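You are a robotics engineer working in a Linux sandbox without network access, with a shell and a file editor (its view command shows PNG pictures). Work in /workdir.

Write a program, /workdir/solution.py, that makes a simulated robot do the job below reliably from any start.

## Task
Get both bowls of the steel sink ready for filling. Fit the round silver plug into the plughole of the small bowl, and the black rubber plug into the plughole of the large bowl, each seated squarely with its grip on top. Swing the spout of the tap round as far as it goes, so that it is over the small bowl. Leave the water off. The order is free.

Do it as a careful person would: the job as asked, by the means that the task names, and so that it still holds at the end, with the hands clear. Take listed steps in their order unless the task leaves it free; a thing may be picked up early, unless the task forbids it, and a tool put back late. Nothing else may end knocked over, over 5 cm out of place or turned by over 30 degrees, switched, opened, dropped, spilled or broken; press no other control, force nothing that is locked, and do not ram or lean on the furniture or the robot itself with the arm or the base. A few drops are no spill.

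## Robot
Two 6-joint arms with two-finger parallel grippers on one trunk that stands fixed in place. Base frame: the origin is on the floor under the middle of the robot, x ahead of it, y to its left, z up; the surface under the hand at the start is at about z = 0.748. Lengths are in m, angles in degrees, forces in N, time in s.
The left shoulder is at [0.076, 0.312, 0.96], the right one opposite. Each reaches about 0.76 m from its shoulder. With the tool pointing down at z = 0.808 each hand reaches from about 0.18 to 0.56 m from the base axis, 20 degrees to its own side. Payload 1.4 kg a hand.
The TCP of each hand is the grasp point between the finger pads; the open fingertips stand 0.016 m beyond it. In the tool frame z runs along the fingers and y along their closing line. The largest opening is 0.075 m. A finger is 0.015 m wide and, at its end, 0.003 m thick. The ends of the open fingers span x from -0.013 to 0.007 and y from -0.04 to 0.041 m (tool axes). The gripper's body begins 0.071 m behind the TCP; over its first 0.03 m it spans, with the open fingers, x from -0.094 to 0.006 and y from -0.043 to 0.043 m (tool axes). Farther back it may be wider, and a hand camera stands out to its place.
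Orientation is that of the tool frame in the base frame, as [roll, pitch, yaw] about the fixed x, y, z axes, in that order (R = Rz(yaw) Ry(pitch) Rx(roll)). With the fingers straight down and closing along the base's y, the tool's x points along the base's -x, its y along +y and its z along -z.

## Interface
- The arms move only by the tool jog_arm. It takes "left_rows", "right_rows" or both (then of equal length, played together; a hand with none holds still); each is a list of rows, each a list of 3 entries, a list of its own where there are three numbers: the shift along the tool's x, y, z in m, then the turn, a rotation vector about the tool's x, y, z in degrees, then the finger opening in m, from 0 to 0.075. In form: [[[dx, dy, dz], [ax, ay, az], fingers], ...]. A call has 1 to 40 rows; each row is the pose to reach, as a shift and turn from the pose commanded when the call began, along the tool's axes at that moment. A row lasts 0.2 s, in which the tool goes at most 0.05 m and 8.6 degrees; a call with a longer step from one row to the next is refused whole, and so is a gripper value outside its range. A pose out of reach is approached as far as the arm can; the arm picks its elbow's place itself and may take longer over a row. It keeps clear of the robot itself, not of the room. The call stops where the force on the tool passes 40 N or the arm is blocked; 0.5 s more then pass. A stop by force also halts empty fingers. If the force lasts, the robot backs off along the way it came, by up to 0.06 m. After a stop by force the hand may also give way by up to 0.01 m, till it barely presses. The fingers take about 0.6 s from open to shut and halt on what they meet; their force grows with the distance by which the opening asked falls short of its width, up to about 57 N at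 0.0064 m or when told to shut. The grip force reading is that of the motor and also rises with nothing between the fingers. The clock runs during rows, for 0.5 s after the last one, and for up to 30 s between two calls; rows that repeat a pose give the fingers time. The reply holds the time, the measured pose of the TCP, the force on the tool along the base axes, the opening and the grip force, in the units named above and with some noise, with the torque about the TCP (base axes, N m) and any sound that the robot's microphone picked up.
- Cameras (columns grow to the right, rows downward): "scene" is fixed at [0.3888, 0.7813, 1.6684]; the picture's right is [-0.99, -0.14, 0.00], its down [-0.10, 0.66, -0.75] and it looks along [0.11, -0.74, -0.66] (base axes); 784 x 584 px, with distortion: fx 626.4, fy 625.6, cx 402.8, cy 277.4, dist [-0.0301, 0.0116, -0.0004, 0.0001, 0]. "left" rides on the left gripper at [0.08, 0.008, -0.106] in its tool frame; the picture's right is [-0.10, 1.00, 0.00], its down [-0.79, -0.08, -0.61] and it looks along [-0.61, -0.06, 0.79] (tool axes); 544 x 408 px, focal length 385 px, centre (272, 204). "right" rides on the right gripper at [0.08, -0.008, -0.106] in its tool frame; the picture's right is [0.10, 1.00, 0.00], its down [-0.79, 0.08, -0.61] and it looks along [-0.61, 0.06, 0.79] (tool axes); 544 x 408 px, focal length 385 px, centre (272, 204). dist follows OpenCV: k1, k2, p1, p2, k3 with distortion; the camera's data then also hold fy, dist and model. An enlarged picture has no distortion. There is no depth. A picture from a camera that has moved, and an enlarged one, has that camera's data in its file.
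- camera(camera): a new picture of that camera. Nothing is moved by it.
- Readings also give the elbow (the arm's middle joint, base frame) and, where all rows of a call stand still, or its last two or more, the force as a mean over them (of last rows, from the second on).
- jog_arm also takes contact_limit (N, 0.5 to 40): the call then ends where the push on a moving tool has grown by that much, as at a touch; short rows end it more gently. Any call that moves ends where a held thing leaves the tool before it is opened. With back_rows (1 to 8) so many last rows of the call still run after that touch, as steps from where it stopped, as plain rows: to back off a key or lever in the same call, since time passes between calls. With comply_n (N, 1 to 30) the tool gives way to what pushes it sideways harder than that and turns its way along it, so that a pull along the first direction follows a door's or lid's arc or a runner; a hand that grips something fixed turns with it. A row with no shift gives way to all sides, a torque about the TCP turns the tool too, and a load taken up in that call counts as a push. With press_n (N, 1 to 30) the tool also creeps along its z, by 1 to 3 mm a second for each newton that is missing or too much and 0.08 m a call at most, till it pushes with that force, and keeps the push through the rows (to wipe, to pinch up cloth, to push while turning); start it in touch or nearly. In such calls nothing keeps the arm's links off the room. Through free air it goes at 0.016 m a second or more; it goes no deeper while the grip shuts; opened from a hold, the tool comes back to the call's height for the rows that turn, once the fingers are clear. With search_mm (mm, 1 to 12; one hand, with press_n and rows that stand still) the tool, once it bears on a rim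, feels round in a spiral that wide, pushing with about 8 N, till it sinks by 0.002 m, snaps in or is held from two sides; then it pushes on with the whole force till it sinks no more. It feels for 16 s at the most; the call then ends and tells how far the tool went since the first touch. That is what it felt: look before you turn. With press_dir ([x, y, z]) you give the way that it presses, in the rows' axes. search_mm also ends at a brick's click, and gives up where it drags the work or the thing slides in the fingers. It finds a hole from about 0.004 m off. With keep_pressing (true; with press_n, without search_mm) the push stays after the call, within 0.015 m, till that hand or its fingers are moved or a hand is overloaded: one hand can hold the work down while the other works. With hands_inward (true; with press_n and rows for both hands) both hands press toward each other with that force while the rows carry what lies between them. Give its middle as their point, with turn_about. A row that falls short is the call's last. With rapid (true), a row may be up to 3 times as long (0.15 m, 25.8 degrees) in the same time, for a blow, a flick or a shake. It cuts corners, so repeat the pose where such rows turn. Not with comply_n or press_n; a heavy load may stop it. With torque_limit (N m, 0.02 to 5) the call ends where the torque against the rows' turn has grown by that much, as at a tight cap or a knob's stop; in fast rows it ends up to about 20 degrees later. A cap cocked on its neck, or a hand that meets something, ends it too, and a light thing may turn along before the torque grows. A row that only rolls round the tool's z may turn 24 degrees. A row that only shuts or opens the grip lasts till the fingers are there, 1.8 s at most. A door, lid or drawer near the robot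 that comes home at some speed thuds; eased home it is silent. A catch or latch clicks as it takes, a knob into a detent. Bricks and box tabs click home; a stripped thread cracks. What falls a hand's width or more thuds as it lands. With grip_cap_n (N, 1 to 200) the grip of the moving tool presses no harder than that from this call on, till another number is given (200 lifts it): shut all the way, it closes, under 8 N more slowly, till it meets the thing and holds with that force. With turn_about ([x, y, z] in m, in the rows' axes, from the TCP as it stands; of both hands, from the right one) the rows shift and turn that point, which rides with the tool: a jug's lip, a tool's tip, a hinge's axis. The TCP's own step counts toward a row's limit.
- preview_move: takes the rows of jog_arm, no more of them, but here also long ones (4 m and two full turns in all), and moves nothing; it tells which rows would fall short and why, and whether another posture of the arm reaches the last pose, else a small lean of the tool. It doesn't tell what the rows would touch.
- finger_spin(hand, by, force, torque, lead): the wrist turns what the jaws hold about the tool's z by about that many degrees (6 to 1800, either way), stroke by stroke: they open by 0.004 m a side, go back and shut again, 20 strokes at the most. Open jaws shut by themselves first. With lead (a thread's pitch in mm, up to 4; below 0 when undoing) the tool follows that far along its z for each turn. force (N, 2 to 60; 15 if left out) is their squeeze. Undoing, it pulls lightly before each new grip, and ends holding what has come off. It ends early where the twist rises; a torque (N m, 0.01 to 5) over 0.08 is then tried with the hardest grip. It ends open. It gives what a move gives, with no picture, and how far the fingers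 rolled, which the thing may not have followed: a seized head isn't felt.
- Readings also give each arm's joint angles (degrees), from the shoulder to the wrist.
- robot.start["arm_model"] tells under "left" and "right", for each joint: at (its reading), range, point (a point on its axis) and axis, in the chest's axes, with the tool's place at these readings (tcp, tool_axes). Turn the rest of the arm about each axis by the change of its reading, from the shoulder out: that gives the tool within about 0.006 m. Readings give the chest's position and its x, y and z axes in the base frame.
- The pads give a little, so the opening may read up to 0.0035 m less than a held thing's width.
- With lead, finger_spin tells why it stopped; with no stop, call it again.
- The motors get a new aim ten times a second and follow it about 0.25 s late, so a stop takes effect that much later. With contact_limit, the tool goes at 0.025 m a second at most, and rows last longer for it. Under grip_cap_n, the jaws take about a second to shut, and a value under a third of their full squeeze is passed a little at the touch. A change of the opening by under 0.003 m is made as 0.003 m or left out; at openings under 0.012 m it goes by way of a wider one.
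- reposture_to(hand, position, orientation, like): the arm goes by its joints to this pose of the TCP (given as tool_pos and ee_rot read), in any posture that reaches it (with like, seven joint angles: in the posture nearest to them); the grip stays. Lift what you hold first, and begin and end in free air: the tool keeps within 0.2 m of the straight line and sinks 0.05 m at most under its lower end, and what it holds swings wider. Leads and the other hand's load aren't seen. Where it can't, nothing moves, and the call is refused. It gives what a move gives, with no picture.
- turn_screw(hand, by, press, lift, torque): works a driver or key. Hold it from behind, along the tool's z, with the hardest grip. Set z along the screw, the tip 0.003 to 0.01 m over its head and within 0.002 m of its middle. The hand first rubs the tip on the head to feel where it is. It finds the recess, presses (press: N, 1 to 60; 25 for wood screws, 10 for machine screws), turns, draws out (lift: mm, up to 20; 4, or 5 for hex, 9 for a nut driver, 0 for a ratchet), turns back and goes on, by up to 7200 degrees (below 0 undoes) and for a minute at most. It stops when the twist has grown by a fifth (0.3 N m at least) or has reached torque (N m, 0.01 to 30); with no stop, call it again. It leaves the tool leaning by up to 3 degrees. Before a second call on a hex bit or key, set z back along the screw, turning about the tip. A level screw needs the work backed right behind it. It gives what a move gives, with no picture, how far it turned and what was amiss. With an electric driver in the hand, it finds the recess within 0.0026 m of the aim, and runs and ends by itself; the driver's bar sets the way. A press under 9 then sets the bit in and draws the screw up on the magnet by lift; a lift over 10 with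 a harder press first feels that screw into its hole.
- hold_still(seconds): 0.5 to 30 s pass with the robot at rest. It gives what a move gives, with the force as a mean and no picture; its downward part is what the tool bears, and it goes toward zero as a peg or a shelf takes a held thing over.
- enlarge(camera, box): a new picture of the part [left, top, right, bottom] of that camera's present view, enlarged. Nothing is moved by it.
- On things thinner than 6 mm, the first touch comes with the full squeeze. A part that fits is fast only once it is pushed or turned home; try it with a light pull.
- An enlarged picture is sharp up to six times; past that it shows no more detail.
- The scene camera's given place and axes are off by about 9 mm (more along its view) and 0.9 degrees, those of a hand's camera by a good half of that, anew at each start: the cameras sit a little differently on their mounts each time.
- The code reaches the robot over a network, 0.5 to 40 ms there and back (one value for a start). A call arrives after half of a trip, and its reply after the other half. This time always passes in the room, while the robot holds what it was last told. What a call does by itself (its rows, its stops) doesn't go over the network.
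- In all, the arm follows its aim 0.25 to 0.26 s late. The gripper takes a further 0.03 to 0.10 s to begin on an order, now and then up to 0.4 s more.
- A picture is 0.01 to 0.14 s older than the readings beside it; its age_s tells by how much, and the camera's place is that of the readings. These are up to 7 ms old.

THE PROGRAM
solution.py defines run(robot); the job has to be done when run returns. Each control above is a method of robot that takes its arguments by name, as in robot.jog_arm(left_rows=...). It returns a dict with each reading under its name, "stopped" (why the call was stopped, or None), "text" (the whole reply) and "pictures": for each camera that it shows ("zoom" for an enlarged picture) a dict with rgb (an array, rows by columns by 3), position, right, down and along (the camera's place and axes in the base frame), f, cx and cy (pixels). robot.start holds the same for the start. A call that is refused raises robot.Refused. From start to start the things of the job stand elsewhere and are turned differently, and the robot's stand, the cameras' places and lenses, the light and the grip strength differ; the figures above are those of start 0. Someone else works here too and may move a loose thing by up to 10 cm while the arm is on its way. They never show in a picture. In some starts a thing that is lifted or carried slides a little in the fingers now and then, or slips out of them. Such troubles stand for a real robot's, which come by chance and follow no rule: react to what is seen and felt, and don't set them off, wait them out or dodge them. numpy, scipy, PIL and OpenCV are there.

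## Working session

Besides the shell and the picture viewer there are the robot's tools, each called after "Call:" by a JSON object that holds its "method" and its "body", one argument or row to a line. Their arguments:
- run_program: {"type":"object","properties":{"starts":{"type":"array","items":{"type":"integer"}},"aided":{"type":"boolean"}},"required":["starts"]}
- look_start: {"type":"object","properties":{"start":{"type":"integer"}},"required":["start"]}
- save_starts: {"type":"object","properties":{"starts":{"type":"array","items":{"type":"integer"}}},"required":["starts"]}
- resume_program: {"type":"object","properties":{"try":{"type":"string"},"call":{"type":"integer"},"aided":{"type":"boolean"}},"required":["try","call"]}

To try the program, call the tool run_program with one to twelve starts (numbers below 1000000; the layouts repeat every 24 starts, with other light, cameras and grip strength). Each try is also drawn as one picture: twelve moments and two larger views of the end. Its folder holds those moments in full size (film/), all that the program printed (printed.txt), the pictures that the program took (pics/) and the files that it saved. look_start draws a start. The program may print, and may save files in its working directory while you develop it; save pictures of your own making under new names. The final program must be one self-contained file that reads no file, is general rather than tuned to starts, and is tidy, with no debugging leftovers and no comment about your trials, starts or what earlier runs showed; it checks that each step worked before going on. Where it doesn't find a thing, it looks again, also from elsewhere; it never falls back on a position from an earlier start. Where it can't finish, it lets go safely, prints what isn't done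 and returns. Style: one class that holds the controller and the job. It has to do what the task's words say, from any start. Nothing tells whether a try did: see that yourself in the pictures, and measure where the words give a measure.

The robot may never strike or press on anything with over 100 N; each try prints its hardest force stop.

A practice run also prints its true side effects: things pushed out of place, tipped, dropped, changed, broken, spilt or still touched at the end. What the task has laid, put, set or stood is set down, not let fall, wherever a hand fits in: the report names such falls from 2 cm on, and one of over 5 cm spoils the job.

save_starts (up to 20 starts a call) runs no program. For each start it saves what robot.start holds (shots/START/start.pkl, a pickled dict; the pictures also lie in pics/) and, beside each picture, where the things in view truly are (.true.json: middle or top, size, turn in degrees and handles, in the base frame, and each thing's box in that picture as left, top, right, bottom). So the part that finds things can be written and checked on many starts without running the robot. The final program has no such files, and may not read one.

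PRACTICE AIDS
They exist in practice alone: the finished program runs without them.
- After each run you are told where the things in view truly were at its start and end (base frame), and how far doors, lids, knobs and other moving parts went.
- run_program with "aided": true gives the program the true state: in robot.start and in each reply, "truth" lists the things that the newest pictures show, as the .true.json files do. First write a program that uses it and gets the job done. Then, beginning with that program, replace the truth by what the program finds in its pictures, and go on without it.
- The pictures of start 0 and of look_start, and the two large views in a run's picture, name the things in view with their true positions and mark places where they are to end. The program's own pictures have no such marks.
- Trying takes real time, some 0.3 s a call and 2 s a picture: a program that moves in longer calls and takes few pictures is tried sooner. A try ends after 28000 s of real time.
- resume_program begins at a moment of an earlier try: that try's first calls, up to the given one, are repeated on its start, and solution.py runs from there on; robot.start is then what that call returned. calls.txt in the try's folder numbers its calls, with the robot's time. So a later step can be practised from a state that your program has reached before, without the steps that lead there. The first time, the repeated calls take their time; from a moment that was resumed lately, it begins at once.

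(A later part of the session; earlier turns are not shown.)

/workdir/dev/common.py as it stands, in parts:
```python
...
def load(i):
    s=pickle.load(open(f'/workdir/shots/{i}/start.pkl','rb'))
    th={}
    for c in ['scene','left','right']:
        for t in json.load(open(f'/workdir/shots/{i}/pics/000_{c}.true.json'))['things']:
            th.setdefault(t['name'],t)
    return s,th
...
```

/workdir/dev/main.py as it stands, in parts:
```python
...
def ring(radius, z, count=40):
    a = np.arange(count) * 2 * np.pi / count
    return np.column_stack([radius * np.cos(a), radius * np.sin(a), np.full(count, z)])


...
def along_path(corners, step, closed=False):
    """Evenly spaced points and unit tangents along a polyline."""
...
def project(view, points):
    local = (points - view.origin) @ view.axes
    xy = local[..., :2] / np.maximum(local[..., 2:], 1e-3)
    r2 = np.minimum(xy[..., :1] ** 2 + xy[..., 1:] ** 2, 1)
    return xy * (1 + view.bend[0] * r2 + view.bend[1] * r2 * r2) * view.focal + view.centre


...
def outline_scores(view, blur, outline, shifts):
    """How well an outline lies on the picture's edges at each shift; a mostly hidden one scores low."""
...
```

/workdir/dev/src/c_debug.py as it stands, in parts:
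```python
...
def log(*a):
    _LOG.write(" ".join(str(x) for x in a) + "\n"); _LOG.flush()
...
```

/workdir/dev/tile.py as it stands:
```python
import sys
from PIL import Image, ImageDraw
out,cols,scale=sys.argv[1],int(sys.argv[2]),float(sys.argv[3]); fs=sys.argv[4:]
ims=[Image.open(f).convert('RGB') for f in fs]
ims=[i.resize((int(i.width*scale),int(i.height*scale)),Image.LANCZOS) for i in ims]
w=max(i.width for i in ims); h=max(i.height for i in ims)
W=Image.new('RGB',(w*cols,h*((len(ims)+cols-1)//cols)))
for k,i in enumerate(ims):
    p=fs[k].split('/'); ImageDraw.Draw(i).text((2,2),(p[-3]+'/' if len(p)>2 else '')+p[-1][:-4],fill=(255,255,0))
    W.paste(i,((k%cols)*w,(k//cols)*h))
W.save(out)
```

```bash
cd /workdir/runs/012_start4 && sed -n '/^push_spout/,/^check_plug/p' debug.txt | cut -c1-150 | head -70; grep "spout" debug.txt | grep "#"
```

```text
push_spout
locate_spout
   #27 spout 227.0 0.61
      jog r t159.5 n4 [-366.5,-124.2,298.9][-20.0,25.5,0.2] lead [-0.4,-0.3,-0.4,0.2,0.3,-0.5] F [0.3, 1.2, -1.3] w 0.0 35.8   
  travel right [113.1,26.8,297.0][38.0,85.0,0.0]
      jog r t163.6 n18 [-127.4,-48.8,292.7][8.7,54.5,0.4] lead [0.1,0.5,-0.7,-0.4,0.4,-0.5] F [-3.0, 0.2, -2.1] w 0.0 35.2   
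      jog r t167.8 n18 [114.0,27.1,294.4][37.9,85.0,-0.4] lead [0.1,0.7,-0.9,0.6,0.6,0.5] F [-11.7, 0.7, -2.9] w 0.0 35.2   
      jog r t168.9 n3 [104.9,32.8,292.1][35.7,84.5,0.4] lead [0.0,-1.2,0.4,-0.5,-0.3,0.2] F [8.7, -0.5, 0.9] w 0.0 35.0   
      jog r t170.0 n3 [96.0,35.1,299.3][33.1,85.2,-0.4] lead [0.2,-0.9,0.2,-0.3,-0.5,0.5] F [8.0, -0.8, 0.6] w 0.0 34.9   
      jog r t171.1 n3 [88.5,42.1,295.5][30.3,84.8,0.1] lead [0.0,-0.9,0.1,-0.4,0.0,0.3] F [13.5, -1.2, 0.2] w 0.0 35.0   
      jog r t172.2 n3 [81.4,45.4,294.9][28.0,84.9,0.1] lead [0.2,-1.1,0.3,-0.2,-0.3,0.2] F [8.1, -0.3, 0.7] w 0.0 34.7   
      jog r t173.3 n3 [73.9,48.4,295.6][24.8,84.8,-0.0] lead [0.4,-1.0,0.1,-0.2,0.2,0.2] F [7.1, -0.3, 0.3] w 0.0 34.8   
      jog r t174.5 n3 [66.0,55.2,295.5][22.2,84.6,-0.1] lead [0.2,-0.7,-0.0,-0.5,0.5,0.4] F [6.6, -0.6, 0.6] w 0.0 35.7   
      jog r t175.6 n3 [60.5,60.1,295.9][19.9,85.1,-0.2] lead [0.5,-0.9,0.2,-0.1,0.1,0.4] F [7.4, -1.2, 0.3] w 0.0 34.9   
      jog r t176.7 n3 [52.8,67.5,295.4][17.4,85.1,-0.2] lead [0.4,-0.9,-0.2,0.2,0.2,0.4] F [5.7, -0.6, 0.4] w 0.0 35.6   
      jog r t177.8 n3 [47.1,73.9,295.1][14.8,85.1,-0.4] lead [0.4,-0.9,0.0,0.2,0.3,0.5] F [6.2, -0.6, 0.2] w 0.0 35.1   
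      jog r t178.9 n3 [40.8,80.9,295.3][12.5,84.9,-0.0] lead [0.5,-1.0,0.1,-0.0,-0.0,0.3] F [6.7, 0.3, -0.4] w 0.0 35.0   
      jog r t180.1 n3 [36.5,86.6,295.9][9.9,84.8,-0.3] lead [0.7,-1.2,0.6,-0.5,-0.1,0.6] F [4.8, 0.6, -0.2] w 0.0 35.2   
      jog r t181.2 n3 [29.3,97.5,296.6][7.4,84.7,-0.2] lead [0.3,-1.1,0.7,-1.0,0.3,0.4] F [5.2, 0.6, -0.4] w 0.0 35.1   
      jog r t182.3 n3 [24.3,104.8,296.4][4.9,84.7,-0.0] lead [0.4,-1.1,0.7,-0.8,0.2,0.1] F [5.0, 0.9, 0.4] w 0.0 35.3   
      jog r t183.4 n3 [19.3,112.8,297.0][2.5,84.9,-0.3] lead [0.4,-1.0,0.6,-0.7,0.1,0.4] F [4.8, 0.3, -0.2] w 0.0 35.0   
      jog r t184.5 n3 [14.9,121.1,296.3][0.0,84.9,-0.5] lead [0.3,-0.2,0.2,-0.6,0.2,0.6] F [-0.5, -1.4, -0.2] w 0.0 34.5   
      jog r t185.7 n3 [11.1,130.1,294.1][-2.6,84.7,-0.3] lead [0.3,0.7,-0.5,0.1,0.3,0.3] F [-6.9, -4.1, -0.1] w 0.0 35.3   
      jog r t186.9 n3 [7.3,139.2,292.8][-5.0,84.3,-0.2] lead [0.3,0.6,-0.4,-0.3,0.1,0.0] F [-3.9, -2.4, -0.4] w 0.0 35.0   
      jog r t188.0 n3 [5.3,146.5,292.8][-7.5,84.5,-0.5] lead [0.5,0.5,-0.3,-0.2,-0.0,0.3] F [-7.9, -4.6, -0.9] w 0.0 34.8   
      jog r t189.1 n3 [1.6,156.2,292.9][-9.7,84.8,-0.4] lead [0.4,0.7,-0.8,0.7,-0.3,0.5] F [-4.6, -3.2, -0.2] w 0.0 35.6   
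      jog r t190.2 n3 [-0.4,164.1,292.6][-12.5,84.7,-0.6] lead [0.5,0.6,-0.8,0.4,-0.0,0.5] F [-5.1, -4.3, -0.5] w 0.0 35.3   
      jog r t191.3 n3 [-2.9,173.4,293.9][-14.8,84.7,-0.6] lead [0.5,0.8,-0.9,0.3,-0.2,0.4] F [-5.7, -4.4, -0.2] w 0.0 35.2   
      jog r t192.4 n3 [-4.5,182.8,293.9][-17.4,84.7,-0.4] lead [0.5,0.8,-0.8,0.1,-0.1,0.2] F [-4.0, -4.1, -1.8] w 0.0 35.6   
      jog r t193.6 n3 [-5.6,193.2,294.3][-20.2,85.2,-0.6] lead [0.3,0.4,-0.6,0.8,0.4,0.8] F [-4.3, -3.4, -0.5] w 0.0 35.0   
      jog r t194.7 n3 [-6.2,201.3,293.8][-22.5,84.8,-0.5] lead [0.5,0.6,-0.7,0.4,-0.0,0.4] F [-2.6, -2.7, 1.2] w 0.0 35.3   
      jog r t195.8 n3 [-8.1,212.0,295.1][-24.9,84.9,-0.3] lead [0.3,0.9,-0.8,0.2,0.1,0.2] F [-3.3, -2.8, 1.8] w 0.0 35.5   
      jog r t196.9 n3 [-7.7,220.4,295.5][-27.8,85.1,-0.7] lead [0.3,0.6,-0.5,0.3,0.5,0.7] F [-1.7, -1.8, 0.0] w 0.0 35.2   
      jog r t198.0 n3 [-7.7,231.5,295.3][-29.9,85.1,-0.4] lead [0.2,0.7,-0.6,0.5,0.2,0.5] F [-6.2, -5.3, -2.3] w 0.0 35.0   
      jog r t199.2 n3 [-6.7,240.5,295.4][-32.5,84.9,-0.8] lead [0.3,0.4,0.2,-0.7,0.2,0.3] F [-6.4, -6.0, -2.2] w 0.0 35.5   
      jog r t200.3 n3 [-5.3,250.7,294.8][-34.9,85.0,0.0] lead [0.3,0.5,-0.3,0.2,0.1,-0.1] F [-7.1, -6.9, -1.2] w 0.0 35.1   
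      jog r t202.6 n9 [-5.2,187.7,296.5][-17.1,84.9,-0.1] lead [-0.3,-1.1,0.8,-0.7,0.5,-0.2] F [7.5, 5.2, 0.2] w 0.0 35.4   
park right
  travel right [-365.9,-126.2,296.9][-20.0,25.0,0.0]
      jog r t209.3 n31 [-364.5,-124.6,292.3][-19.9,24.1,0.2] lead [-0.7,0.2,-0.9,0.6,0.4,-0.5] F [-0.4, 1.6, -2.8] w 0.0 35.7   
locate_spout
   #28 spout 168.0 0.66
push_spout
locate_spout
   #29 spout 168.0 0.66
      jog l t212.1 n4 [-365.0,637.7,302.9][19.8,25.8,-0.2] lead [0.0,0.1,-0.5,0.4,0.1,-0.0] F [1.1, 1.3, 1.3] w 0.0 34.7   
  travel left [-7.3,206.5,296.1][9.0,80.0,0.0]
      jog l t216.9 n19 [-190.6,413.0,295.3][14.2,53.0,0.2] lead [0.0,0.5,-0.4,-0.7,0.2,0.3] F [-1.5, 1.1, -0.2] w 0.0 34.5   
      jog l t221.2 n19 [-9.5,204.7,295.8][8.6,79.7,-0.3] lead [0.3,1.3,-1.0,0.1,0.0,0.7] F [-6.5, 5.0, -1.5] w 0.0 34.4   
      jog l t222.4 n3 [-8.6,214.1,293.5][6.5,79.7,0.2] lead [0.4,-1.2,0.8,-0.9,-0.4,0.4] F [9.3, -8.8, 1.2] w 0.0 34.8   
      jog l t223.6 n3 [-8.7,224.1,299.0][3.8,80.2,-0.1] lead [0.4,-1.0,0.7,-0.5,-0.4,0.1] F [0.9, -0.9, -1.5] w 0.0 34.2   
      jog l t224.7 n3 [-8.5,233.5,296.9][1.5,80.0,-0.3] lead [0.4,-0.9,0.5,-0.6,-0.4,0.5] F [7.0, -6.3, 1.3] w 0.0 34.4   
      jog l t225.8 n3 [-6.9,244.3,295.2][-1.2,79.8,-0.2] lead [0.1,-0.7,0.2,-0.6,-0.1,0.5] F [5.2, -4.6, 0.9] w 0.0 34.6   
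      jog l t226.9 n3 [-6.7,252.5,295.3][-3.7,80.1,0.0] lead [0.3,-0.6,-0.3,0.2,-0.2,0.1] F [4.3, -4.3, 1.3] w 0.0 34.5   
      jog l t228.0 n3 [-3.2,262.0,295.2][-6.0,79.7,0.0] lead [0.2,-1.1,0.9,-0.9,-0.2,0.3] F [5.4, -3.7, 0.0] w 0.0 34.7   
      jog l t229.2 n3 [-3.8,267.4,295.2][-9.0,79.6,-0.0] lead [0.6,-1.1,0.9,-1.1,-0.1,0.4] F [-1.6, -1.7, 0.2] w 0.0 34.0   
      jog l t230.3 n3 [-1.1,276.3,296.1][-11.4,79.8,-0.1] lead [0.7,-1.2,0.8,-0.8,-0.3,0.4] F [4.4, -2.6, 0.8] w 0.0 34.1   
      jog l t231.4 n3 [1.5,285.5,296.4][-14.3,79.6,-0.2] lead [0.5,-1.1,0.9,-1.2,0.3,0.5] F [4.3, -4.1, 0.5] w 0.0 34.5   
      jog l t232.5 n3 [4.3,295.5,296.5][-16.8,80.0,-0.3] lead [0.4,-0.7,0.1,-0.3,0.5,0.4] F [5.6, -3.5, 0.4] w 0.0 34.5   
      jog l t233.6 n3 [9.4,304.0,295.6][-19.2,80.0,-0.1] lead [0.4,-0.3,0.2,-0.2,0.3,0.3] F [0.6, -1.7, -0.4] w 0.0 34.4   
      jog l t234.7 n3 [13.6,313.1,295.8][-21.6,80.0,-0.4] lead [0.3,-0.6,-0.1,-0.0,0.4,0.5] F [2.0, -2.0, 0.0] w 0.0 34.0   
      jog l t235.9 n3 [17.3,321.8,295.1][-24.2,79.9,-0.4] lead [0.2,0.9,-0.7,0.4,0.6,0.5] F [-7.2, 1.6, -1.2] w 0.0 34.5   
      jog l t237.0 n3 [22.3,329.3,294.5][-26.5,79.8,-0.0] lead [0.4,0.9,-0.7,0.4,0.0,0.2] F [-5.4, 1.2, -0.3] w 0.0 34.3   
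      jog l t238.1 n3 [26.8,337.5,295.1][-29.2,79.7,-0.2] lead [0.3,1.0,-0.6,-0.0,0.3,0.2] F [-5.1, 0.5, 1.1] w 0.0 34.5   
      jog l t239.2 n3 [32.1,345.5,294.7][-31.4,80.0,-0.4] lead [0.3,1.1,-1.2,0.7,0.1,0.5] F [-6.1, 0.9, -1.0] w 0.0 34.9   
      jog l t240.3 n3 [34.7,346.9,294.1][-35.0,79.7,-0.8] lead [0.7,1.3,-1.0,0.3,0.9,0.7] F [-9.0, 0.5, -0.5] w 0.0 34.7   
      jog l t241.4 n3 [33.9,345.8,293.6][-39.8,79.1,-1.6] lead [1.1,1.7,-0.9,-1.1,2.8,0.7] F [-12.8, 0.7, -0.6] w 0.0 34.7   
      jog l t243.8 n9 [10.6,307.5,297.5][-18.5,80.0,0.3] lead [-0.2,-0.6,0.2,-0.2,0.3,-0.5] F [3.4, -0.7, 0.6] w 0.0 34.7   
park left
  travel left [-363.4,638.7,300.1][20.0,25.0,0.0]
   #1 spout 205.0 0.58
   #27 spout 227.0 0.61
   #28 spout 168.0 0.66
   #29 spout 168.0 0.66
   #30 spout 141.0 0.58
   #33 spout 141.0 0.59
```

```bash
cd /workdir/runs/012_start11 && sed -n '/^fit_plug black/,/^push_spout/p' debug.txt | grep -v "origin\|^sight" | cut -c1-150 | head -100
```

```text
fit_plug black plug
pick_up black plug
      jog r t208.6 n4 [-365.2,-25.5,306.8][-19.9,26.1,0.1] lead [0.3,-0.4,0.2,0.4,-0.1,0.3] F [0.2, -1.2, 0.9] w 0.06 0.0   
  travel right [-134.0,2.7,245.0][-5.7,14.9,0.0]
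      jog r t212.3 n16 [-136.3,4.3,242.7][-5.9,14.3,-0.1] lead [0.0,1.1,-1.3,0.4,0.5,-0.6] F [-5.4, 0.8, -3.1] w 0.06 0.0   
   #38 hole ('[-3.4,17.0,-3.1]', '[2.4,0.8,2.7]')
locate_plug black plug
  travel right [-78.8,7.6,244.9][-6.8,27.1,0.0]
      jog r t215.2 n6 [-78.3,7.4,241.7][-6.9,26.8,0.1] lead [0.2,0.8,-0.7,-0.1,0.3,-0.3] F [-10.5, 1.3, -3.4] w 0.06 0.0   
   #39 plug [130.5,-3.7,0.6] tilt [-1.0,0.2] score 0.84
  travel right [84.2,-0.3,75.6][-4.8,52.5,0.0]
      jog r t220.3 n16 [82.4,0.7,73.7][-4.7,52.2,0.1] lead [0.1,1.0,-1.0,-0.2,0.3,-0.3] F [-9.9, 0.9, 1.1] w 0.06 0.1   
   #40 plug [132.0,-5.9,0.2] tilt [-1.7,0.4] score 0.81
  travel right [125.7,-5.4,67.3][-5.0,60.0,0.0]
      jog r t223.1 n5 [123.1,-6.4,65.4][-5.0,59.5,0.0] lead [-0.0,1.5,-1.6,-0.3,-0.1,0.2] F [-3.6, 0.2, 1.8] w 0.06 0.0   
  settle right [125.7,-5.4,42.3][-5.0,60.0,0.0]
      jog r t224.7 n5 [123.1,-4.2,37.2][-5.0,59.3,-0.1] lead [0.0,1.3,-1.2,-0.4,-0.0,0.1] F [-6.9, 0.8, 1.7] w 0.06 0.1   
      jog r t225.8 n3 [125.8,-6.6,40.6][-5.0,60.0,0.0] lead [-0.0,0.8,-0.3,-0.3,0.1,-0.1] F [-0.8, 0.4, 0.9] w 0.06 0.0   
   #41 plug [131.8,-9.4,0.0] tilt [-1.1,0.4] score 0.56
!! pick_up it is not between the fingers
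!! fit_plug it is not between the fingers
fit_plug black plug
pick_up black plug
      jog r t228.3 n4 [125.7,-6.6,40.3][-5.0,59.9,0.0] lead [-0.0,0.7,-0.2,-0.5,0.1,-0.1] F [-3.9, 0.8, 0.8] w 0.06 0.1   
  travel right [85.6,-2.4,75.2][-5.0,52.5,0.0]
      jog r t230.1 n6 [85.6,-1.8,71.6][-5.0,52.4,-0.2] lead [0.0,-1.2,0.3,0.6,0.0,-0.1] F [9.4, -0.6, -1.7] w 0.06 0.0   
   #42 plug [131.7,-7.1,0.9] tilt [-1.6,0.4] score 0.78
  travel right [125.3,-6.5,68.0][-5.0,60.0,0.0]
      jog r t233.0 n5 [123.4,-7.0,64.7][-5.2,59.5,0.0] lead [-0.1,0.9,-0.9,-0.4,0.3,0.1] F [-8.2, 0.0, 1.9] w 0.06 0.1   
  settle right [125.3,-6.5,43.0][-5.0,60.0,0.0]
      jog r t234.5 n5 [125.1,-5.2,41.2][-4.7,59.6,0.1] lead [0.1,0.5,0.2,-1.1,-0.0,0.1] F [-7.9, 0.7, 1.6] w 0.06 0.0   
   #43 plug [131.6,-8.8,-0.0] tilt [-0.9,0.4] score 0.59
!! pick_up it is not between the fingers
!! fit_plug it is not between the fingers
fit_plug black plug
pick_up black plug
      jog r t237.0 n4 [125.2,-5.3,41.3][-4.7,59.6,0.1] lead [0.1,0.4,0.3,-1.2,-0.0,0.1] F [-7.8, 0.8, 2.5] w 0.06 0.1   
  travel right [85.3,-3.5,75.9][-5.1,52.5,0.0]
      jog r t238.8 n6 [84.2,-3.4,75.0][-5.2,52.6,0.1] lead [-0.1,-0.5,-0.6,1.0,-0.2,-0.0] F [8.1, -0.5, -1.2] w 0.06 0.1   
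   #44 plug [131.5,-9.7,1.0] tilt [-1.8,0.5] score 0.80
  travel right [125.2,-9.1,68.0][-5.3,60.0,0.0]
      jog r t241.8 n5 [123.0,-8.3,69.5][-5.2,60.1,0.0] lead [-0.2,2.1,-2.8,0.8,0.1,-0.1] F [-10.8, 2.3, 1.9] w 0.06 0.1   
  settle right [125.2,-9.1,43.0][-5.3,60.0,0.0]
      jog r t243.5 n6 [124.6,-9.8,38.4][-5.6,59.6,-0.2] lead [-0.2,0.6,-0.0,-0.6,0.2,-0.2] F [-7.8, 0.5, 1.8] w 0.06 0.1   
      jog r t244.6 n3 [122.1,-9.2,36.1][-5.2,59.6,-0.0] lead [-0.2,-0.7,-1.2,0.6,0.2,-0.1] F [6.7, -0.2, -2.6] w 0.06 0.1   
      jog r t245.7 n3 [122.1,-7.8,36.5][-5.2,59.3,-0.1] lead [-0.1,0.2,-1.6,0.8,0.3,0.2] F [3.1, -0.5, -0.6] w 0.06 0.0   
      jog r t246.8 n3 [122.2,-8.7,36.5][-5.1,59.3,0.2] lead [-0.1,0.2,-1.4,0.6,-0.0,0.1] F [-3.2, -0.2, -0.7] w 0.06 0.0   
      jog r t248.0 n3 [123.8,-7.4,40.1][-4.9,59.5,-0.1] lead [0.1,-0.5,-0.6,0.1,-0.4,0.0] F [1.9, 0.2, -0.5] w 0.06 0.1   
   #45 plug [132.2,-7.7,0.7] tilt [-1.3,0.3] score 0.58
!! pick_up it is not between the fingers
!! fit_plug it is not between the fingers
fit_plug black plug
pick_up black plug
      jog r t250.5 n4 [123.8,-7.4,40.3][-4.9,59.5,-0.1] lead [0.1,-0.5,-0.7,0.1,-0.4,0.0] F [1.6, -0.3, -1.0] w 0.06 0.2   
  travel right [85.1,-5.9,76.0][-5.3,52.5,0.0]
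      jog r t252.3 n6 [84.9,-6.4,73.3][-5.6,52.3,-0.0] lead [-0.2,-1.2,0.5,0.3,-0.1,-0.0] F [8.1, -1.5, -1.6] w 0.06 0.1   
   #46 plug [131.6,-9.8,1.1] tilt [-1.7,0.5] score 0.78
  travel right [125.3,-9.2,68.1][-5.3,60.0,0.0]
      jog r t255.2 n5 [123.4,-7.0,63.3][-5.0,59.5,0.1] lead [0.0,0.8,-1.1,-0.1,0.1,-0.1] F [-6.9, 0.9, 1.6] w 0.06 0.1   
  settle right [125.3,-9.2,43.1][-5.3,60.0,0.0]
      jog r t256.7 n5 [122.6,-9.8,38.6][-5.6,59.3,-0.0] lead [-0.1,0.9,-1.2,-0.4,-0.0,0.0] F [-7.7, 0.8, 2.4] w 0.06 0.1   
      jog r t257.8 n3 [125.5,-8.1,42.2][-5.1,60.2,0.0] lead [-0.0,0.9,-1.0,0.1,0.1,-0.1] F [-3.5, 0.6, 1.5] w 0.06 0.0   
   #47 plug [131.5,-8.3,-0.0] tilt [-0.9,0.3] score 0.56
!! pick_up it is not between the fingers
!! fit_plug it is not between the fingers
fit_plug black plug
pick_up black plug
      jog r t260.4 n4 [125.5,-8.1,42.1][-5.1,60.2,0.0] lead [-0.0,0.9,-1.0,0.1,0.1,-0.1] F [-3.3, 0.1, 2.3] w 0.06 0.1   
  travel right [85.3,-6.0,76.0][-5.2,52.5,0.0]
      jog r t262.2 n6 [87.2,-6.6,73.9][-5.3,52.8,-0.1] lead [-0.1,-1.4,0.9,0.7,-0.2,-0.1] F [7.3, -1.0, -1.0] w 0.06 0.1   
   #48 plug [131.5,-9.6,1.0] tilt [-1.6,0.4] score 0.83
  travel right [125.2,-9.0,68.1][-5.2,60.0,0.0]
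      jog r t265.1 n5 [124.6,-7.9,66.5][-5.1,59.7,-0.1] lead [0.0,0.7,-0.3,-0.6,-0.1,0.3] F [-7.6, 0.9, 0.6] w 0.06 0.1   
  settle right [125.2,-9.0,43.1][-5.2,60.0,0.0]
      jog r t266.6 n5 [123.3,-8.9,39.9][-5.3,59.5,0.1] lead [-0.1,0.9,-0.2,-0.6,0.2,0.2] F [-6.7, 0.5, 1.6] w 0.06 0.0   
      jog r t267.7 n3 [125.9,-9.1,42.8][-5.2,60.4,0.1] lead [0.0,0.9,-0.8,0.3,-0.1,-0.1] F [0.7, 0.2, 0.6] w 0.06 0.1   
   #49 plug [131.5,-8.7,0.1] tilt [-1.0,0.3] score 0.61
      jog r t270.6 n4 [126.6,-9.6,43.2][-5.3,60.4,-0.0] lead [0.0,0.6,-0.1,-0.1,0.2,-0.1] F [-6.5, 1.1, 2.3] w 0.0139 56.9   
  rise right 0.02
      jog r t272.2 n5 [124.1,-8.6,54.8][-5.2,59.1,0.0] lead [-0.0,-1.8,0.8,-1.1,0.0,-0.1] F [8.3, 0.0, -3.9] w 0.0139 56.8   
   #50 plug [129.7,-9.0,11.7] tilt [-0.4,-3.3] score 0.53
   load [33.9,0.1,26.9] [59.0,-3.3] True
measure_plughole black plug
  travel right [-82.9,-46.5,114.2][-45.5,17.0,-3.3]
      jog r t277.6 n18 [-83.2,-46.2,115.0][-45.2,16.9,-3.3] lead [-0.2,-1.2,0.5,0.1,0.2,0.4] F [7.3, -0.8, -0.3] w 0.0139 57.2   
   #51 hole ('[-4.8,-3.7,-0.4]', '[-0.3,1.7,-0.7]')
set_down black plug 
  travel right [-3.2,5.1,62.9][-35.7,59.0,-3.3]
      jog r t282.4 n12 [-4.1,5.7,60.2][-35.9,58.7,-3.3] lead [0.1,0.2,0.4,-0.4,-0.1,-0.4] F [1.6, -0.4, 0.8] w 0.0139 57.4   
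   #52 plug [-1.0,0.2,17.1] tilt [1.8,2.0] score 0.58
   load [33.8,-0.2,27.4] [58.9,-0.7] True
  settle right [-4.5,4.1,55.1][-35.7,58.9,-0.7]
      jog r t284.9 n4 [-6.4,5.7,52.7][-35.4,58.5,-1.0] lead [-0.3,-0.5,0.3,-0.7,0.1,0.3] F [2.0, 0.5, 1.0] w 0.0139 56.7   
      jog r t286.0 n3 [-5.9,4.5,53.9][-35.7,58.8,-1.0] lead [-0.3,-0.7,-0.6,-0.5,-0.1,0.3] F [-0.8, 1.0, -1.1] w 0.0139 56.9   
press_down right [-4.5,4.1,43.1][-35.7,58.9,-0.7]
      jog r t287.1 n3 [-4.6,4.0,41.8][-35.7,58.6,-0.6] lead [-0.1,0.7,-0.4,-0.7,0.0,0.1] F [-3.4, 1.3, 1.2] w 0.0139 57.1   
      jog r t288.3 n3 [-4.8,5.4,38.4][-35.4,58.7,-0.7] lead [0.1,0.8,0.4,-0.5,-0.5,-0.1] F [1.2, 0.0, 2.0] w 0.0139 56.6   
      jog r t289.4 n3 [-4.2,3.3,37.7][-35.7,59.0,-0.6] lead [-0.1,1.2,0.1,-0.6,-0.5,0.3] F [-0.8, 0.5, 3.3] w 0.0139 57.1   
      jog r t290.5 n3 [-1.5,4.0,37.4][-36.1,59.6,-0.8] lead [-0.0,1.5,0.2,-0.9,0.4,0.2] F [-6.2, -0.8, 5.7] w 0.0139 56.7   
      jog r t291.6 n3 [0.4,2.2,36.8][-36.1,60.4,-0.4] lead [-0.2,1.8,0.8,0.1,1.1,0.6] F [-1.9, 0.7, 5.2] w 0.0139 57.0   
```

View /workdir/runs/012_start4/film.png

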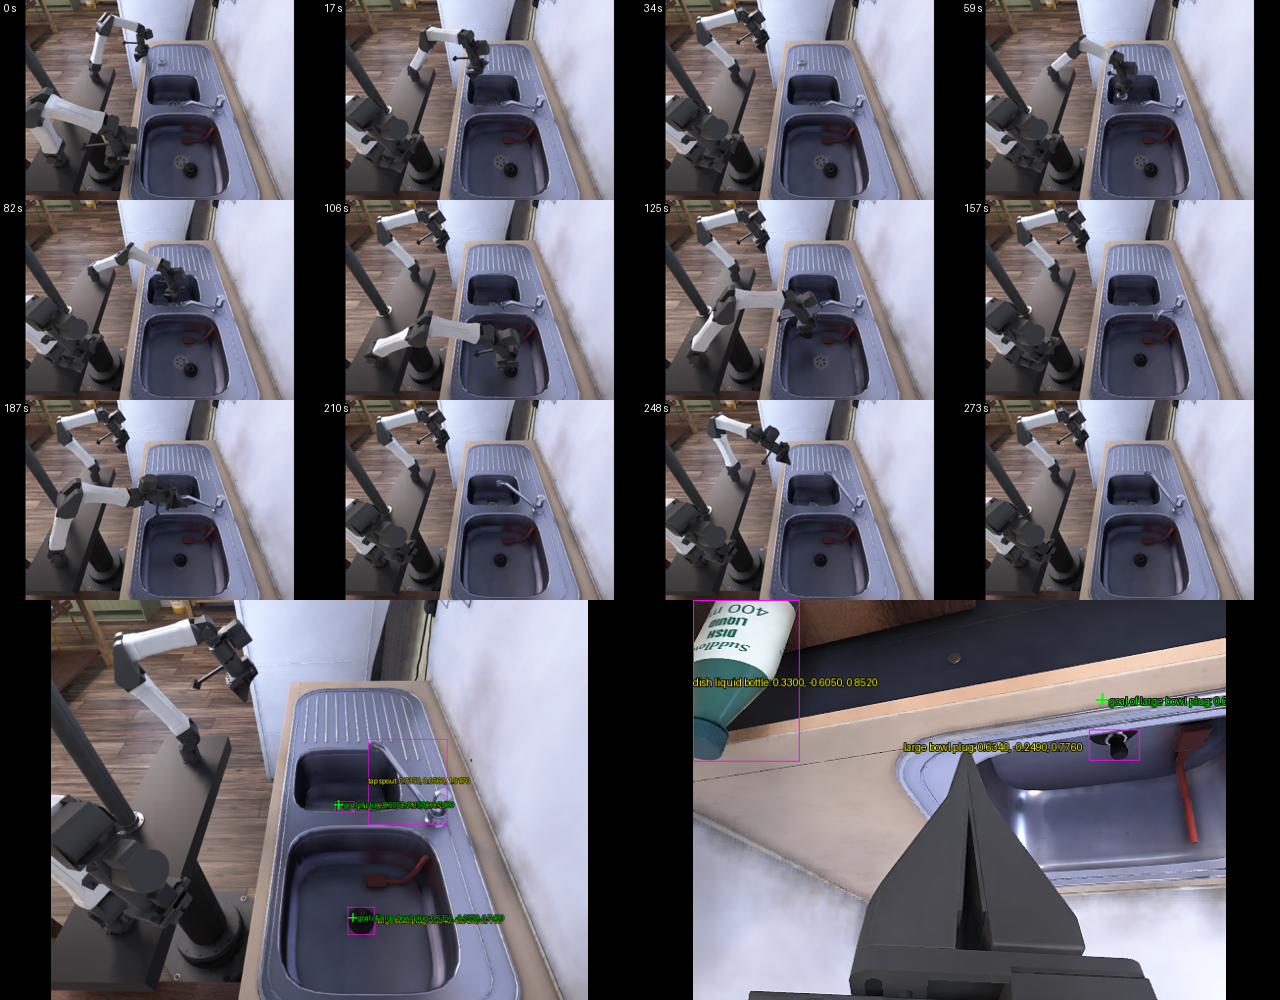

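```bash
cd /workdir/runs/012_start4 && sed -n '/^measure_plughole black/,/^press_down/p' debug.txt | cut -c1-150; ls film; grep -n "hole" debug.txt | grep "#" ; cd ..; for r in 012_start*; do echo $r $(grep "# *[0-9]* hole" $r/debug.txt | sed 's/ *#//; s/ hole//; s/[(),'"'"']/ /g' | awk '{print $1":"($2=="None"?"NONE":"ok")}'); done
```

```text
measure_plughole black plug
  travel right [-70.8,105.7,140.9][-13.1,26.1,1.1]
      jog r t124.9 n16 [-73.1,106.8,142.7][-12.8,26.1,1.3] lead [0.0,-0.7,-0.2,-0.3,-0.4,0.2] F [2.8, 0.4, -0.3] w 0.0138 50.3   
sight_plughole black plug
   #22 hole ('[-4.3,3.2,0.3]', '[0.9,2.0,-0.0]')
   origin [635.9,-253.8,753.1] twist [4.1,0.3,-4.1] 0.0 True
set_down black plug 
  travel right [-4.8,1.6,64.3][-30.4,34.0,1.1]
      jog r t129.7 n13 [-9.7,1.3,54.9][-30.2,33.0,0.6] lead [-0.1,0.1,-0.5,-0.0,-0.6,-0.0] F [4.5, 0.6, 0.0] w 0.0138 49.7   
sight_load black plug
   #23 plug [-7.2,-1.1,11.3] tilt [2.2,0.9] score 0.84
   load [20.8,-1.2,38.3] [34.4,2.6] True
  settle right [-4.2,1.6,55.4][-30.4,34.4,2.6]
      jog r t132.2 n4 [-7.3,2.2,51.1][-30.2,33.8,2.1] lead [-0.2,-1.1,0.1,-0.5,0.2,0.3] F [6.1, 0.7, -1.6] w 0.0138 50.1   
      jog r t133.3 n3 [-4.6,1.3,55.0][-30.4,34.4,2.6] lead [-0.2,-1.0,-0.6,-0.3,0.1,0.2] F [-5.8, 0.2, -1.3] w 0.0138 50.2   
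press_down right [-4.2,1.6,43.4][-30.4,34.4,2.6]
00_0s.png
01_17s.png
02_34s.png
03_59s.png
04_82s.png
05_106s.png
06_125s.png
07_157s.png
08_187s.png
09_210s.png
10_248s.png
11_273s.png
20:   #4 hole ('[-19.3,4.7,2.7]', '[-1.6,0.0,5.1]')
61:   #11 hole ('[-1.6,-1.3,-0.1]', '[0.5,-0.3,-0.1]')
107:   #16 hole ('[-10.5,16.8,7.1]', '[4.8,-2.3,-2.5]')
144:   #22 hole ('[-4.3,3.2,0.3]', '[0.9,2.0,-0.0]')
012_start10 4:ok 13:ok 18:NONE 24:ok
012_start11 4:ok 10:NONE 11:ok 19:NONE 20:ok 30:NONE 31:NONE 32:NONE 33:NONE 38:ok 51:ok
012_start4 4:ok 11:ok 16:ok 22:ok
012_start5 4:ok 12:ok 17:NONE 22:ok
012_start6 4:ok 9:ok 16:ok 21:ok
012_start7 4:ok 9:ok 16:ok 21:ok
012_start8 4:ok 9:NONE 10:ok 15:ok 21:ok
012_start9 4:ok 9:ok 14:ok 19:ok
```

View /workdir/runs/012_start4/film/06_125s.png

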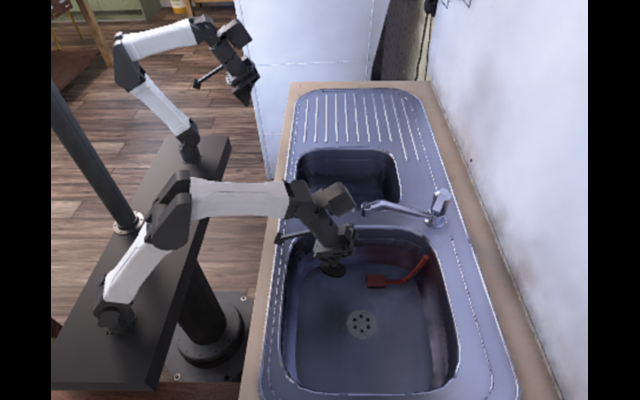

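```bash
cd /workdir/runs/012_start11 && sed -n '/^fit_plug silver/,/^fit_plug black/p' debug.txt | grep -v "jog\|^sight\|rise\|settle" | cut -c1-130; python /workdir/dev/tile.py /workdir/dev/t.png 4 0.75 dbg_010.jpg dbg_011.jpg dbg_013.jpg dbg_015.jpg dbg_030.jpg dbg_031.jpg dbg_032.jpg dbg_035.jpg dbg_040.jpg dbg_041.jpg dbg_051.jpg dbg_053.jpg
```

```text
fit_plug silver plug
pick_up silver plug
  travel left [-181.3,433.9,244.9][-23.1,16.5,0.0]
   #4 hole ('[-5.7,-9.6,-0.2]', '[0.1,1.2,-4.4]')
   origin [638.0,-354.4,751.0] twist [-1.6,-1.1,-4.1] 0.0 True
locate_plug silver plug
  travel left [-234.4,621.4,294.0][-3.0,15.7,0.0]
   #5 plug [-129.7,610.7,151.2] tilt [-0.6,0.2] score 0.67
   origin [638.0,-354.4,751.0] twist [-1.6,-1.1,-4.1] 0.0 True
  travel left [-140.4,610.8,221.2][-0.6,31.9,0.0]
   #6 plug [-37.3,641.9,152.3] tilt [0.9,-0.1] score 0.63
   origin [638.0,-354.4,751.0] twist [-1.6,-1.1,-4.1] 0.0 True
  travel left [-48.0,641.3,222.2][3.7,31.9,0.0]
   #7 plug [-38.4,645.0,152.2] tilt [-0.7,-0.5] score 0.72
   origin [638.0,-354.4,751.0] twist [-1.6,-1.1,-4.1] 0.0 True
  travel left [-44.5,644.6,202.3][4.0,32.0,0.0]
   #8 plug [-38.5,642.7,152.3] tilt [0.4,0.0] score 0.69
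   origin [638.0,-354.4,751.0] twist [-1.6,-1.1,-4.1] 0.0 True
   #9 plug [-38.6,645.5,166.8] tilt [2.5,-0.6] score 0.54
   load [5.7,-0.1,25.6] [34.2,-0.6] True
measure_plughole silver plug
  travel left [-74.3,394.9,78.9][-50.9,27.1,-0.6]
   #10 hole None
   origin [638.0,-354.4,751.0] twist [-1.6,-1.1,-4.1] 0.0 False
  travel left [-16.9,460.1,53.0][-14.0,30.4,-0.6]
   #11 hole ('[1.4,2.0,-2.8]', '[-0.0,-0.6,0.4]')
   origin [638.5,-352.3,748.3] twist [-1.3,-0.5,-3.8] 0.0 True
set_down silver plug 
  travel left [-48.2,642.4,196.7][4.0,34.2,-0.6]
   #12 plug [-41.8,642.8,167.6] tilt [0.4,0.1] score 0.53
   load [5.8,-0.1,25.3] [34.0,-0.7] True
press_down left [-47.9,642.5,176.5][4.0,34.0,-0.7]
   #13 plug [-39.6,643.1,155.8] tilt [-1.1,0.5] score 0.68
   load [7.8,0.2,24.5] [33.7,-0.2] True
let_go silver plug
   #14 plug [-40.3,642.8,155.5] tilt [0.9,-0.0] score 0.69
   origin [638.5,-352.3,748.3] twist [-1.3,-0.5,-3.8] 0.0 True
  travel left [-53.6,642.8,225.0][4.0,34.4,-0.8]
   #15 plug [-40.5,642.4,155.5] tilt [-0.3,-0.1] score 0.73
   origin [638.5,-352.3,748.3] twist [-1.3,-0.5,-3.8] 0.0 True
fit_plug silver plug
pick_up silver plug
  travel left [-51.2,642.6,225.4][-1.0,31.9,0.0]
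   #16 plug [-40.0,642.8,154.8] tilt [-0.3,-0.2] score 0.78
   origin [638.5,-352.3,748.3] twist [-1.3,-0.5,-3.8] 0.0 True
  travel left [-46.0,642.9,205.0][-1.0,32.0,0.0]
   #17 plug [-39.2,641.7,154.3] tilt [0.4,0.7] score 0.69
   origin [638.5,-352.3,748.3] twist [-1.3,-0.5,-3.8] 0.0 True
   #18 plug [-43.2,642.1,168.1] tilt [4.4,-2.4] score 0.57
   load [9.1,-0.5,23.2] [36.0,-2.2] True
measure_plughole silver plug
  travel left [-76.9,392.1,76.3][-51.9,26.5,-2.2]
   #19 hole None
   origin [638.5,-352.3,748.3] twist [-1.3,-0.5,-3.8] 0.0 False
  travel left [-20.1,463.0,58.1][-11.2,28.9,-2.2]
   #20 hole ('[-0.0,0.0,-0.3]', '[0.1,0.0,0.1]')
   origin [638.5,-352.3,748.0] twist [-1.2,-0.6,-3.8] 0.0 True
set_down silver plug 
  travel left [-45.6,642.7,198.3][3.9,36.0,-2.2]
   #21 plug [-41.8,641.4,169.0] tilt [0.0,0.9] score 0.57
   load [8.5,-0.5,23.6] [35.3,-1.4] True
press_down left [-46.0,642.3,178.4][3.9,35.3,-1.4]
   #22 plug [-40.3,644.8,156.2] tilt [0.7,1.1] score 0.65
   load [10.4,-0.1,22.5] [36.8,0.1] True
   #23 plug [-43.1,644.6,171.0] tilt [3.4,-0.7] score 0.53
   load [10.0,-0.6,22.1] [38.7,-1.8] True
press_down left [-44.7,640.8,177.8][3.9,38.7,-1.8]
   #24 plug [-37.7,641.9,157.2] tilt [-0.7,1.6] score 0.62
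   load [10.9,-0.1,21.5] [39.1,0.0] True
let_go silver plug
   #25 plug [-37.4,642.1,155.9] tilt [-0.0,-0.5] score 0.64
   origin [638.5,-352.3,748.0] twist [-1.2,-0.6,-3.8] 0.0 True
  travel left [-55.6,642.5,224.0][4.2,39.3,-1.6]
   #26 plug [-38.0,643.5,155.2] tilt [2.2,-0.5] score 0.66
   origin [638.5,-352.3,748.0] twist [-1.2,-0.6,-3.8] 0.0 True
fit_plug silver plug
pick_up silver plug
  travel left [-48.7,643.7,225.1][-0.9,31.9,0.0]
   #27 plug [-38.3,643.8,155.3] tilt [0.1,-0.4] score 0.76
   origin [638.5,-352.3,748.0] twist [-1.2,-0.6,-3.8] 0.0 True
  travel left [-44.3,643.9,205.4][-0.9,32.0,0.0]
   #28 plug [-38.0,644.2,155.5] tilt [0.6,-0.7] score 0.71
   origin [638.5,-352.3,748.0] twist [-1.2,-0.6,-3.8] 0.0 True
   #29 plug [-38.3,644.1,174.6] tilt [-0.1,0.1] score 0.74
   load [7.2,0.2,25.0] [32.0,0.1] True
measure_plughole silver plug
  travel left [-72.0,400.4,89.5][-49.3,26.4,0.1]
   #30 hole None
   origin [638.5,-352.3,748.0] twist [-1.2,-0.6,-3.8] 0.0 False
  travel left [-23.0,458.4,69.4][-15.5,28.6,0.1]
   #31 hole None
   origin [638.5,-352.3,748.0] twist [-1.2,-0.6,-3.8] 0.0 False
  travel left [-89.1,388.8,60.2][-60.2,23.7,0.1]
   #32 hole None
   origin [638.5,-352.3,748.0] twist [-1.2,-0.6,-3.8] 0.0 False
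  travel left [-72.0,400.4,89.5][-49.3,26.4,0.1]
   #33 hole None
   origin [638.5,-352.3,748.0] twist [-1.2,-0.6,-3.8] 0.0 False
set_down silver plug 
  travel left [-35.6,409.4,45.0][-39.3,32.0,0.1]
   #34 plug [-35.1,407.6,13.3] tilt [1.6,-1.2] score 0.86
   load [8.0,0.2,23.5] [32.9,-0.4] True
press_down left [-34.7,408.8,24.1][-39.3,32.9,-0.4]
   #35 plug [-31.4,404.3,0.2] tilt [0.4,0.0] score 0.87
   load [8.1,0.2,23.3] [33.1,-0.3] True
let_go silver plug
   #36 plug [-30.4,403.5,-0.0] tilt [0.2,-0.6] score 0.75
   origin [638.5,-352.3,748.0] twist [-1.2,-0.6,-3.8] 0.0 True
  travel left [-29.1,403.2,59.9][-36.8,34.2,-0.6]
   #37 plug [-32.0,403.2,-0.4] tilt [1.7,-0.9] score 0.68
   origin [638.5,-352.3,748.0] twist [-1.2,-0.6,-3.8] 0.0 True
park left
  travel left [-368.5,732.3,302.0][20.0,25.0,0.0]
park right
fit_plug black plug
```

View /workdir/dev/t.png

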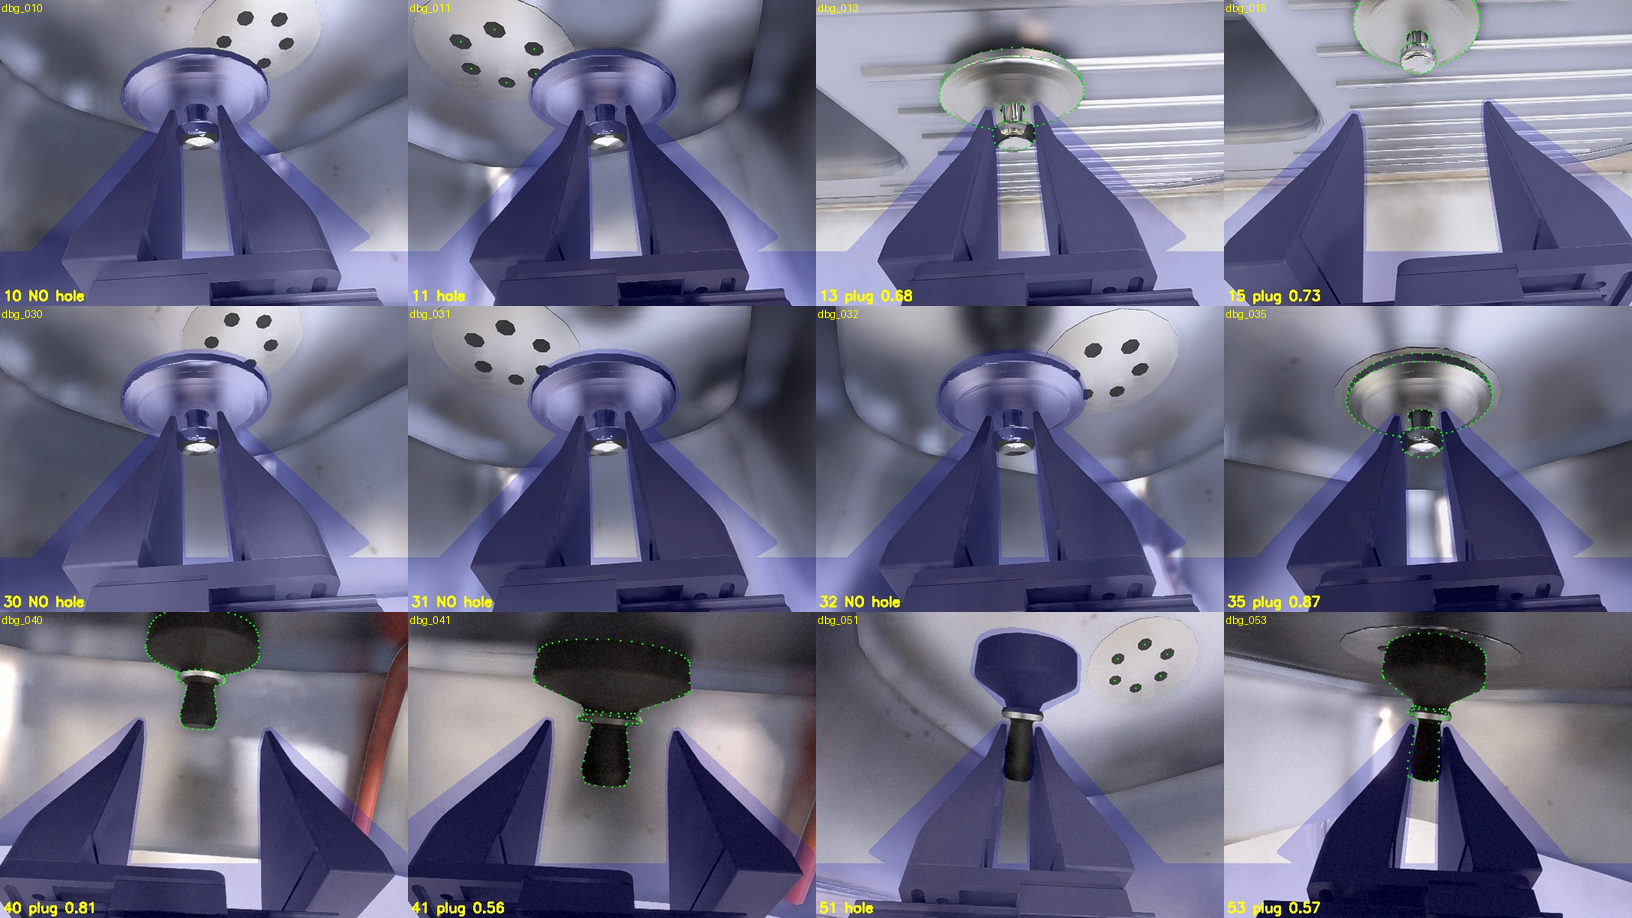

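```bash
cd /workdir/dev && cat > views.py <<'EOF'
import pickle,glob,re,cv2,numpy as np
from types import SimpleNamespace
def lv(path):
    d=pickle.load(open(path,'rb')); rgb=cv2.imdecode(d.pop('rgb'),-1); d['free']=cv2.imdecode(d['free'],-1)
    return SimpleNamespace(**d,log=np.log(rgb.astype(np.float32)+10),slopes={},rgb=rgb)
def draw(M,v,pts,text=''):
    im=(255*(v.rgb/255)**.75).astype(np.uint8); im[v.free==0]=im[v.free==0]*.8+[0,0,40]
    for u in (M.project(v,pts) if len(pts) else []):
        if np.abs(u).max()<2000: cv2.circle(im,tuple(np.round(u).astype(int).tolist()),1,(0,255,0),-1)
    cv2.putText(im,text,(4,im.shape[0]-8),0,.6,(255,255,0),2); return im
def sheet(ims,cols,path,scale=1):
    ims=[cv2.resize(i,None,fx=scale,fy=scale,interpolation=cv2.INTER_AREA) for i in ims]
    while len(ims)%cols: ims.append(np.zeros_like(ims[0]))
    cv2.imwrite(path,np.vstack([np.hstack(ims[i:i+cols]) for i in range(0,len(ims),cols)])[...,::-1])
EOF
cat > t_fl.py <<'EOF'
import main as M; from main import *; from views import *
R=np.arange(0.03,0.05,0.0005); 
for p in sorted(glob.glob('../runs/012_*/view_*.pkl')):
    v=lv(p)
    if getattr(v,'hole',None) is None: continue
    c,A=v.hole; sc=[]
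    for r in R:
        pts,t=along_path(ring(r,0,80),0.002,True)
        sc.append(outline_scores(v,1.0,(pts@A.T+c,t@A.T,np.zeros(len(pts),bool)),np.zeros((1,3)))[0])
    print(p[8:],'d %.3f'%np.linalg.norm(c-v.origin),'small' if c[1]>.2 else 'large',R[np.argmax(sc)].round(4),np.round(max(sc),2))
EOF
python t_fl.py
```

```text
012_start10/view_004.pkl d 0.397 small 0.0395 0.68
012_start10/view_013.pkl d 0.259 small 0.039 0.75
012_start10/view_024.pkl d 0.283 large 0.039 0.63
012_start11/view_004.pkl d 0.407 small 0.039 0.57
012_start11/view_011.pkl d 0.171 small 0.039 0.71
012_start11/view_020.pkl d 0.175 small 0.039 0.75
012_start11/view_038.pkl d 0.406 large 0.039 0.51
012_start11/view_051.pkl d 0.252 large 0.039 0.63
012_start4/view_004.pkl d 0.400 small 0.04 0.49
012_start4/view_011.pkl d 0.263 small 0.039 0.6
012_start4/view_016.pkl d 0.394 large 0.038 0.3
012_start4/view_022.pkl d 0.298 large 0.039 0.77
012_start5/view_004.pkl d 0.401 small 0.04 0.63
012_start5/view_012.pkl d 0.255 small 0.04 0.6
012_start5/view_022.pkl d 0.246 large 0.04 0.64
012_start6/view_004.pkl d 0.398 small 0.04 0.72
012_start6/view_009.pkl d 0.233 small 0.04 0.73
012_start6/view_016.pkl d 0.405 large 0.04 0.37
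012_start6/view_021.pkl d 0.202 large 0.039 0.78
012_start7/view_004.pkl d 0.391 small 0.04 0.69
012_start7/view_009.pkl d 0.249 small 0.039 0.6
012_start7/view_016.pkl d 0.390 large 0.04 0.58
012_start7/view_021.pkl d 0.214 large 0.039 0.71
012_start8/view_004.pkl d 0.416 small 0.0405 0.67
012_start8/view_010.pkl d 0.271 small 0.039 0.71
012_start8/view_015.pkl d 0.396 large 0.04 0.36
012_start8/view_021.pkl d 0.291 large 0.039 0.62
012_start9/view_004.pkl d 0.388 small 0.04 0.63
012_start9/view_009.pkl d 0.222 small 0.04 0.68
012_start9/view_014.pkl d 0.404 large 0.0405 0.52
012_start9/view_019.pkl d 0.210 large 0.0395 0.77
```

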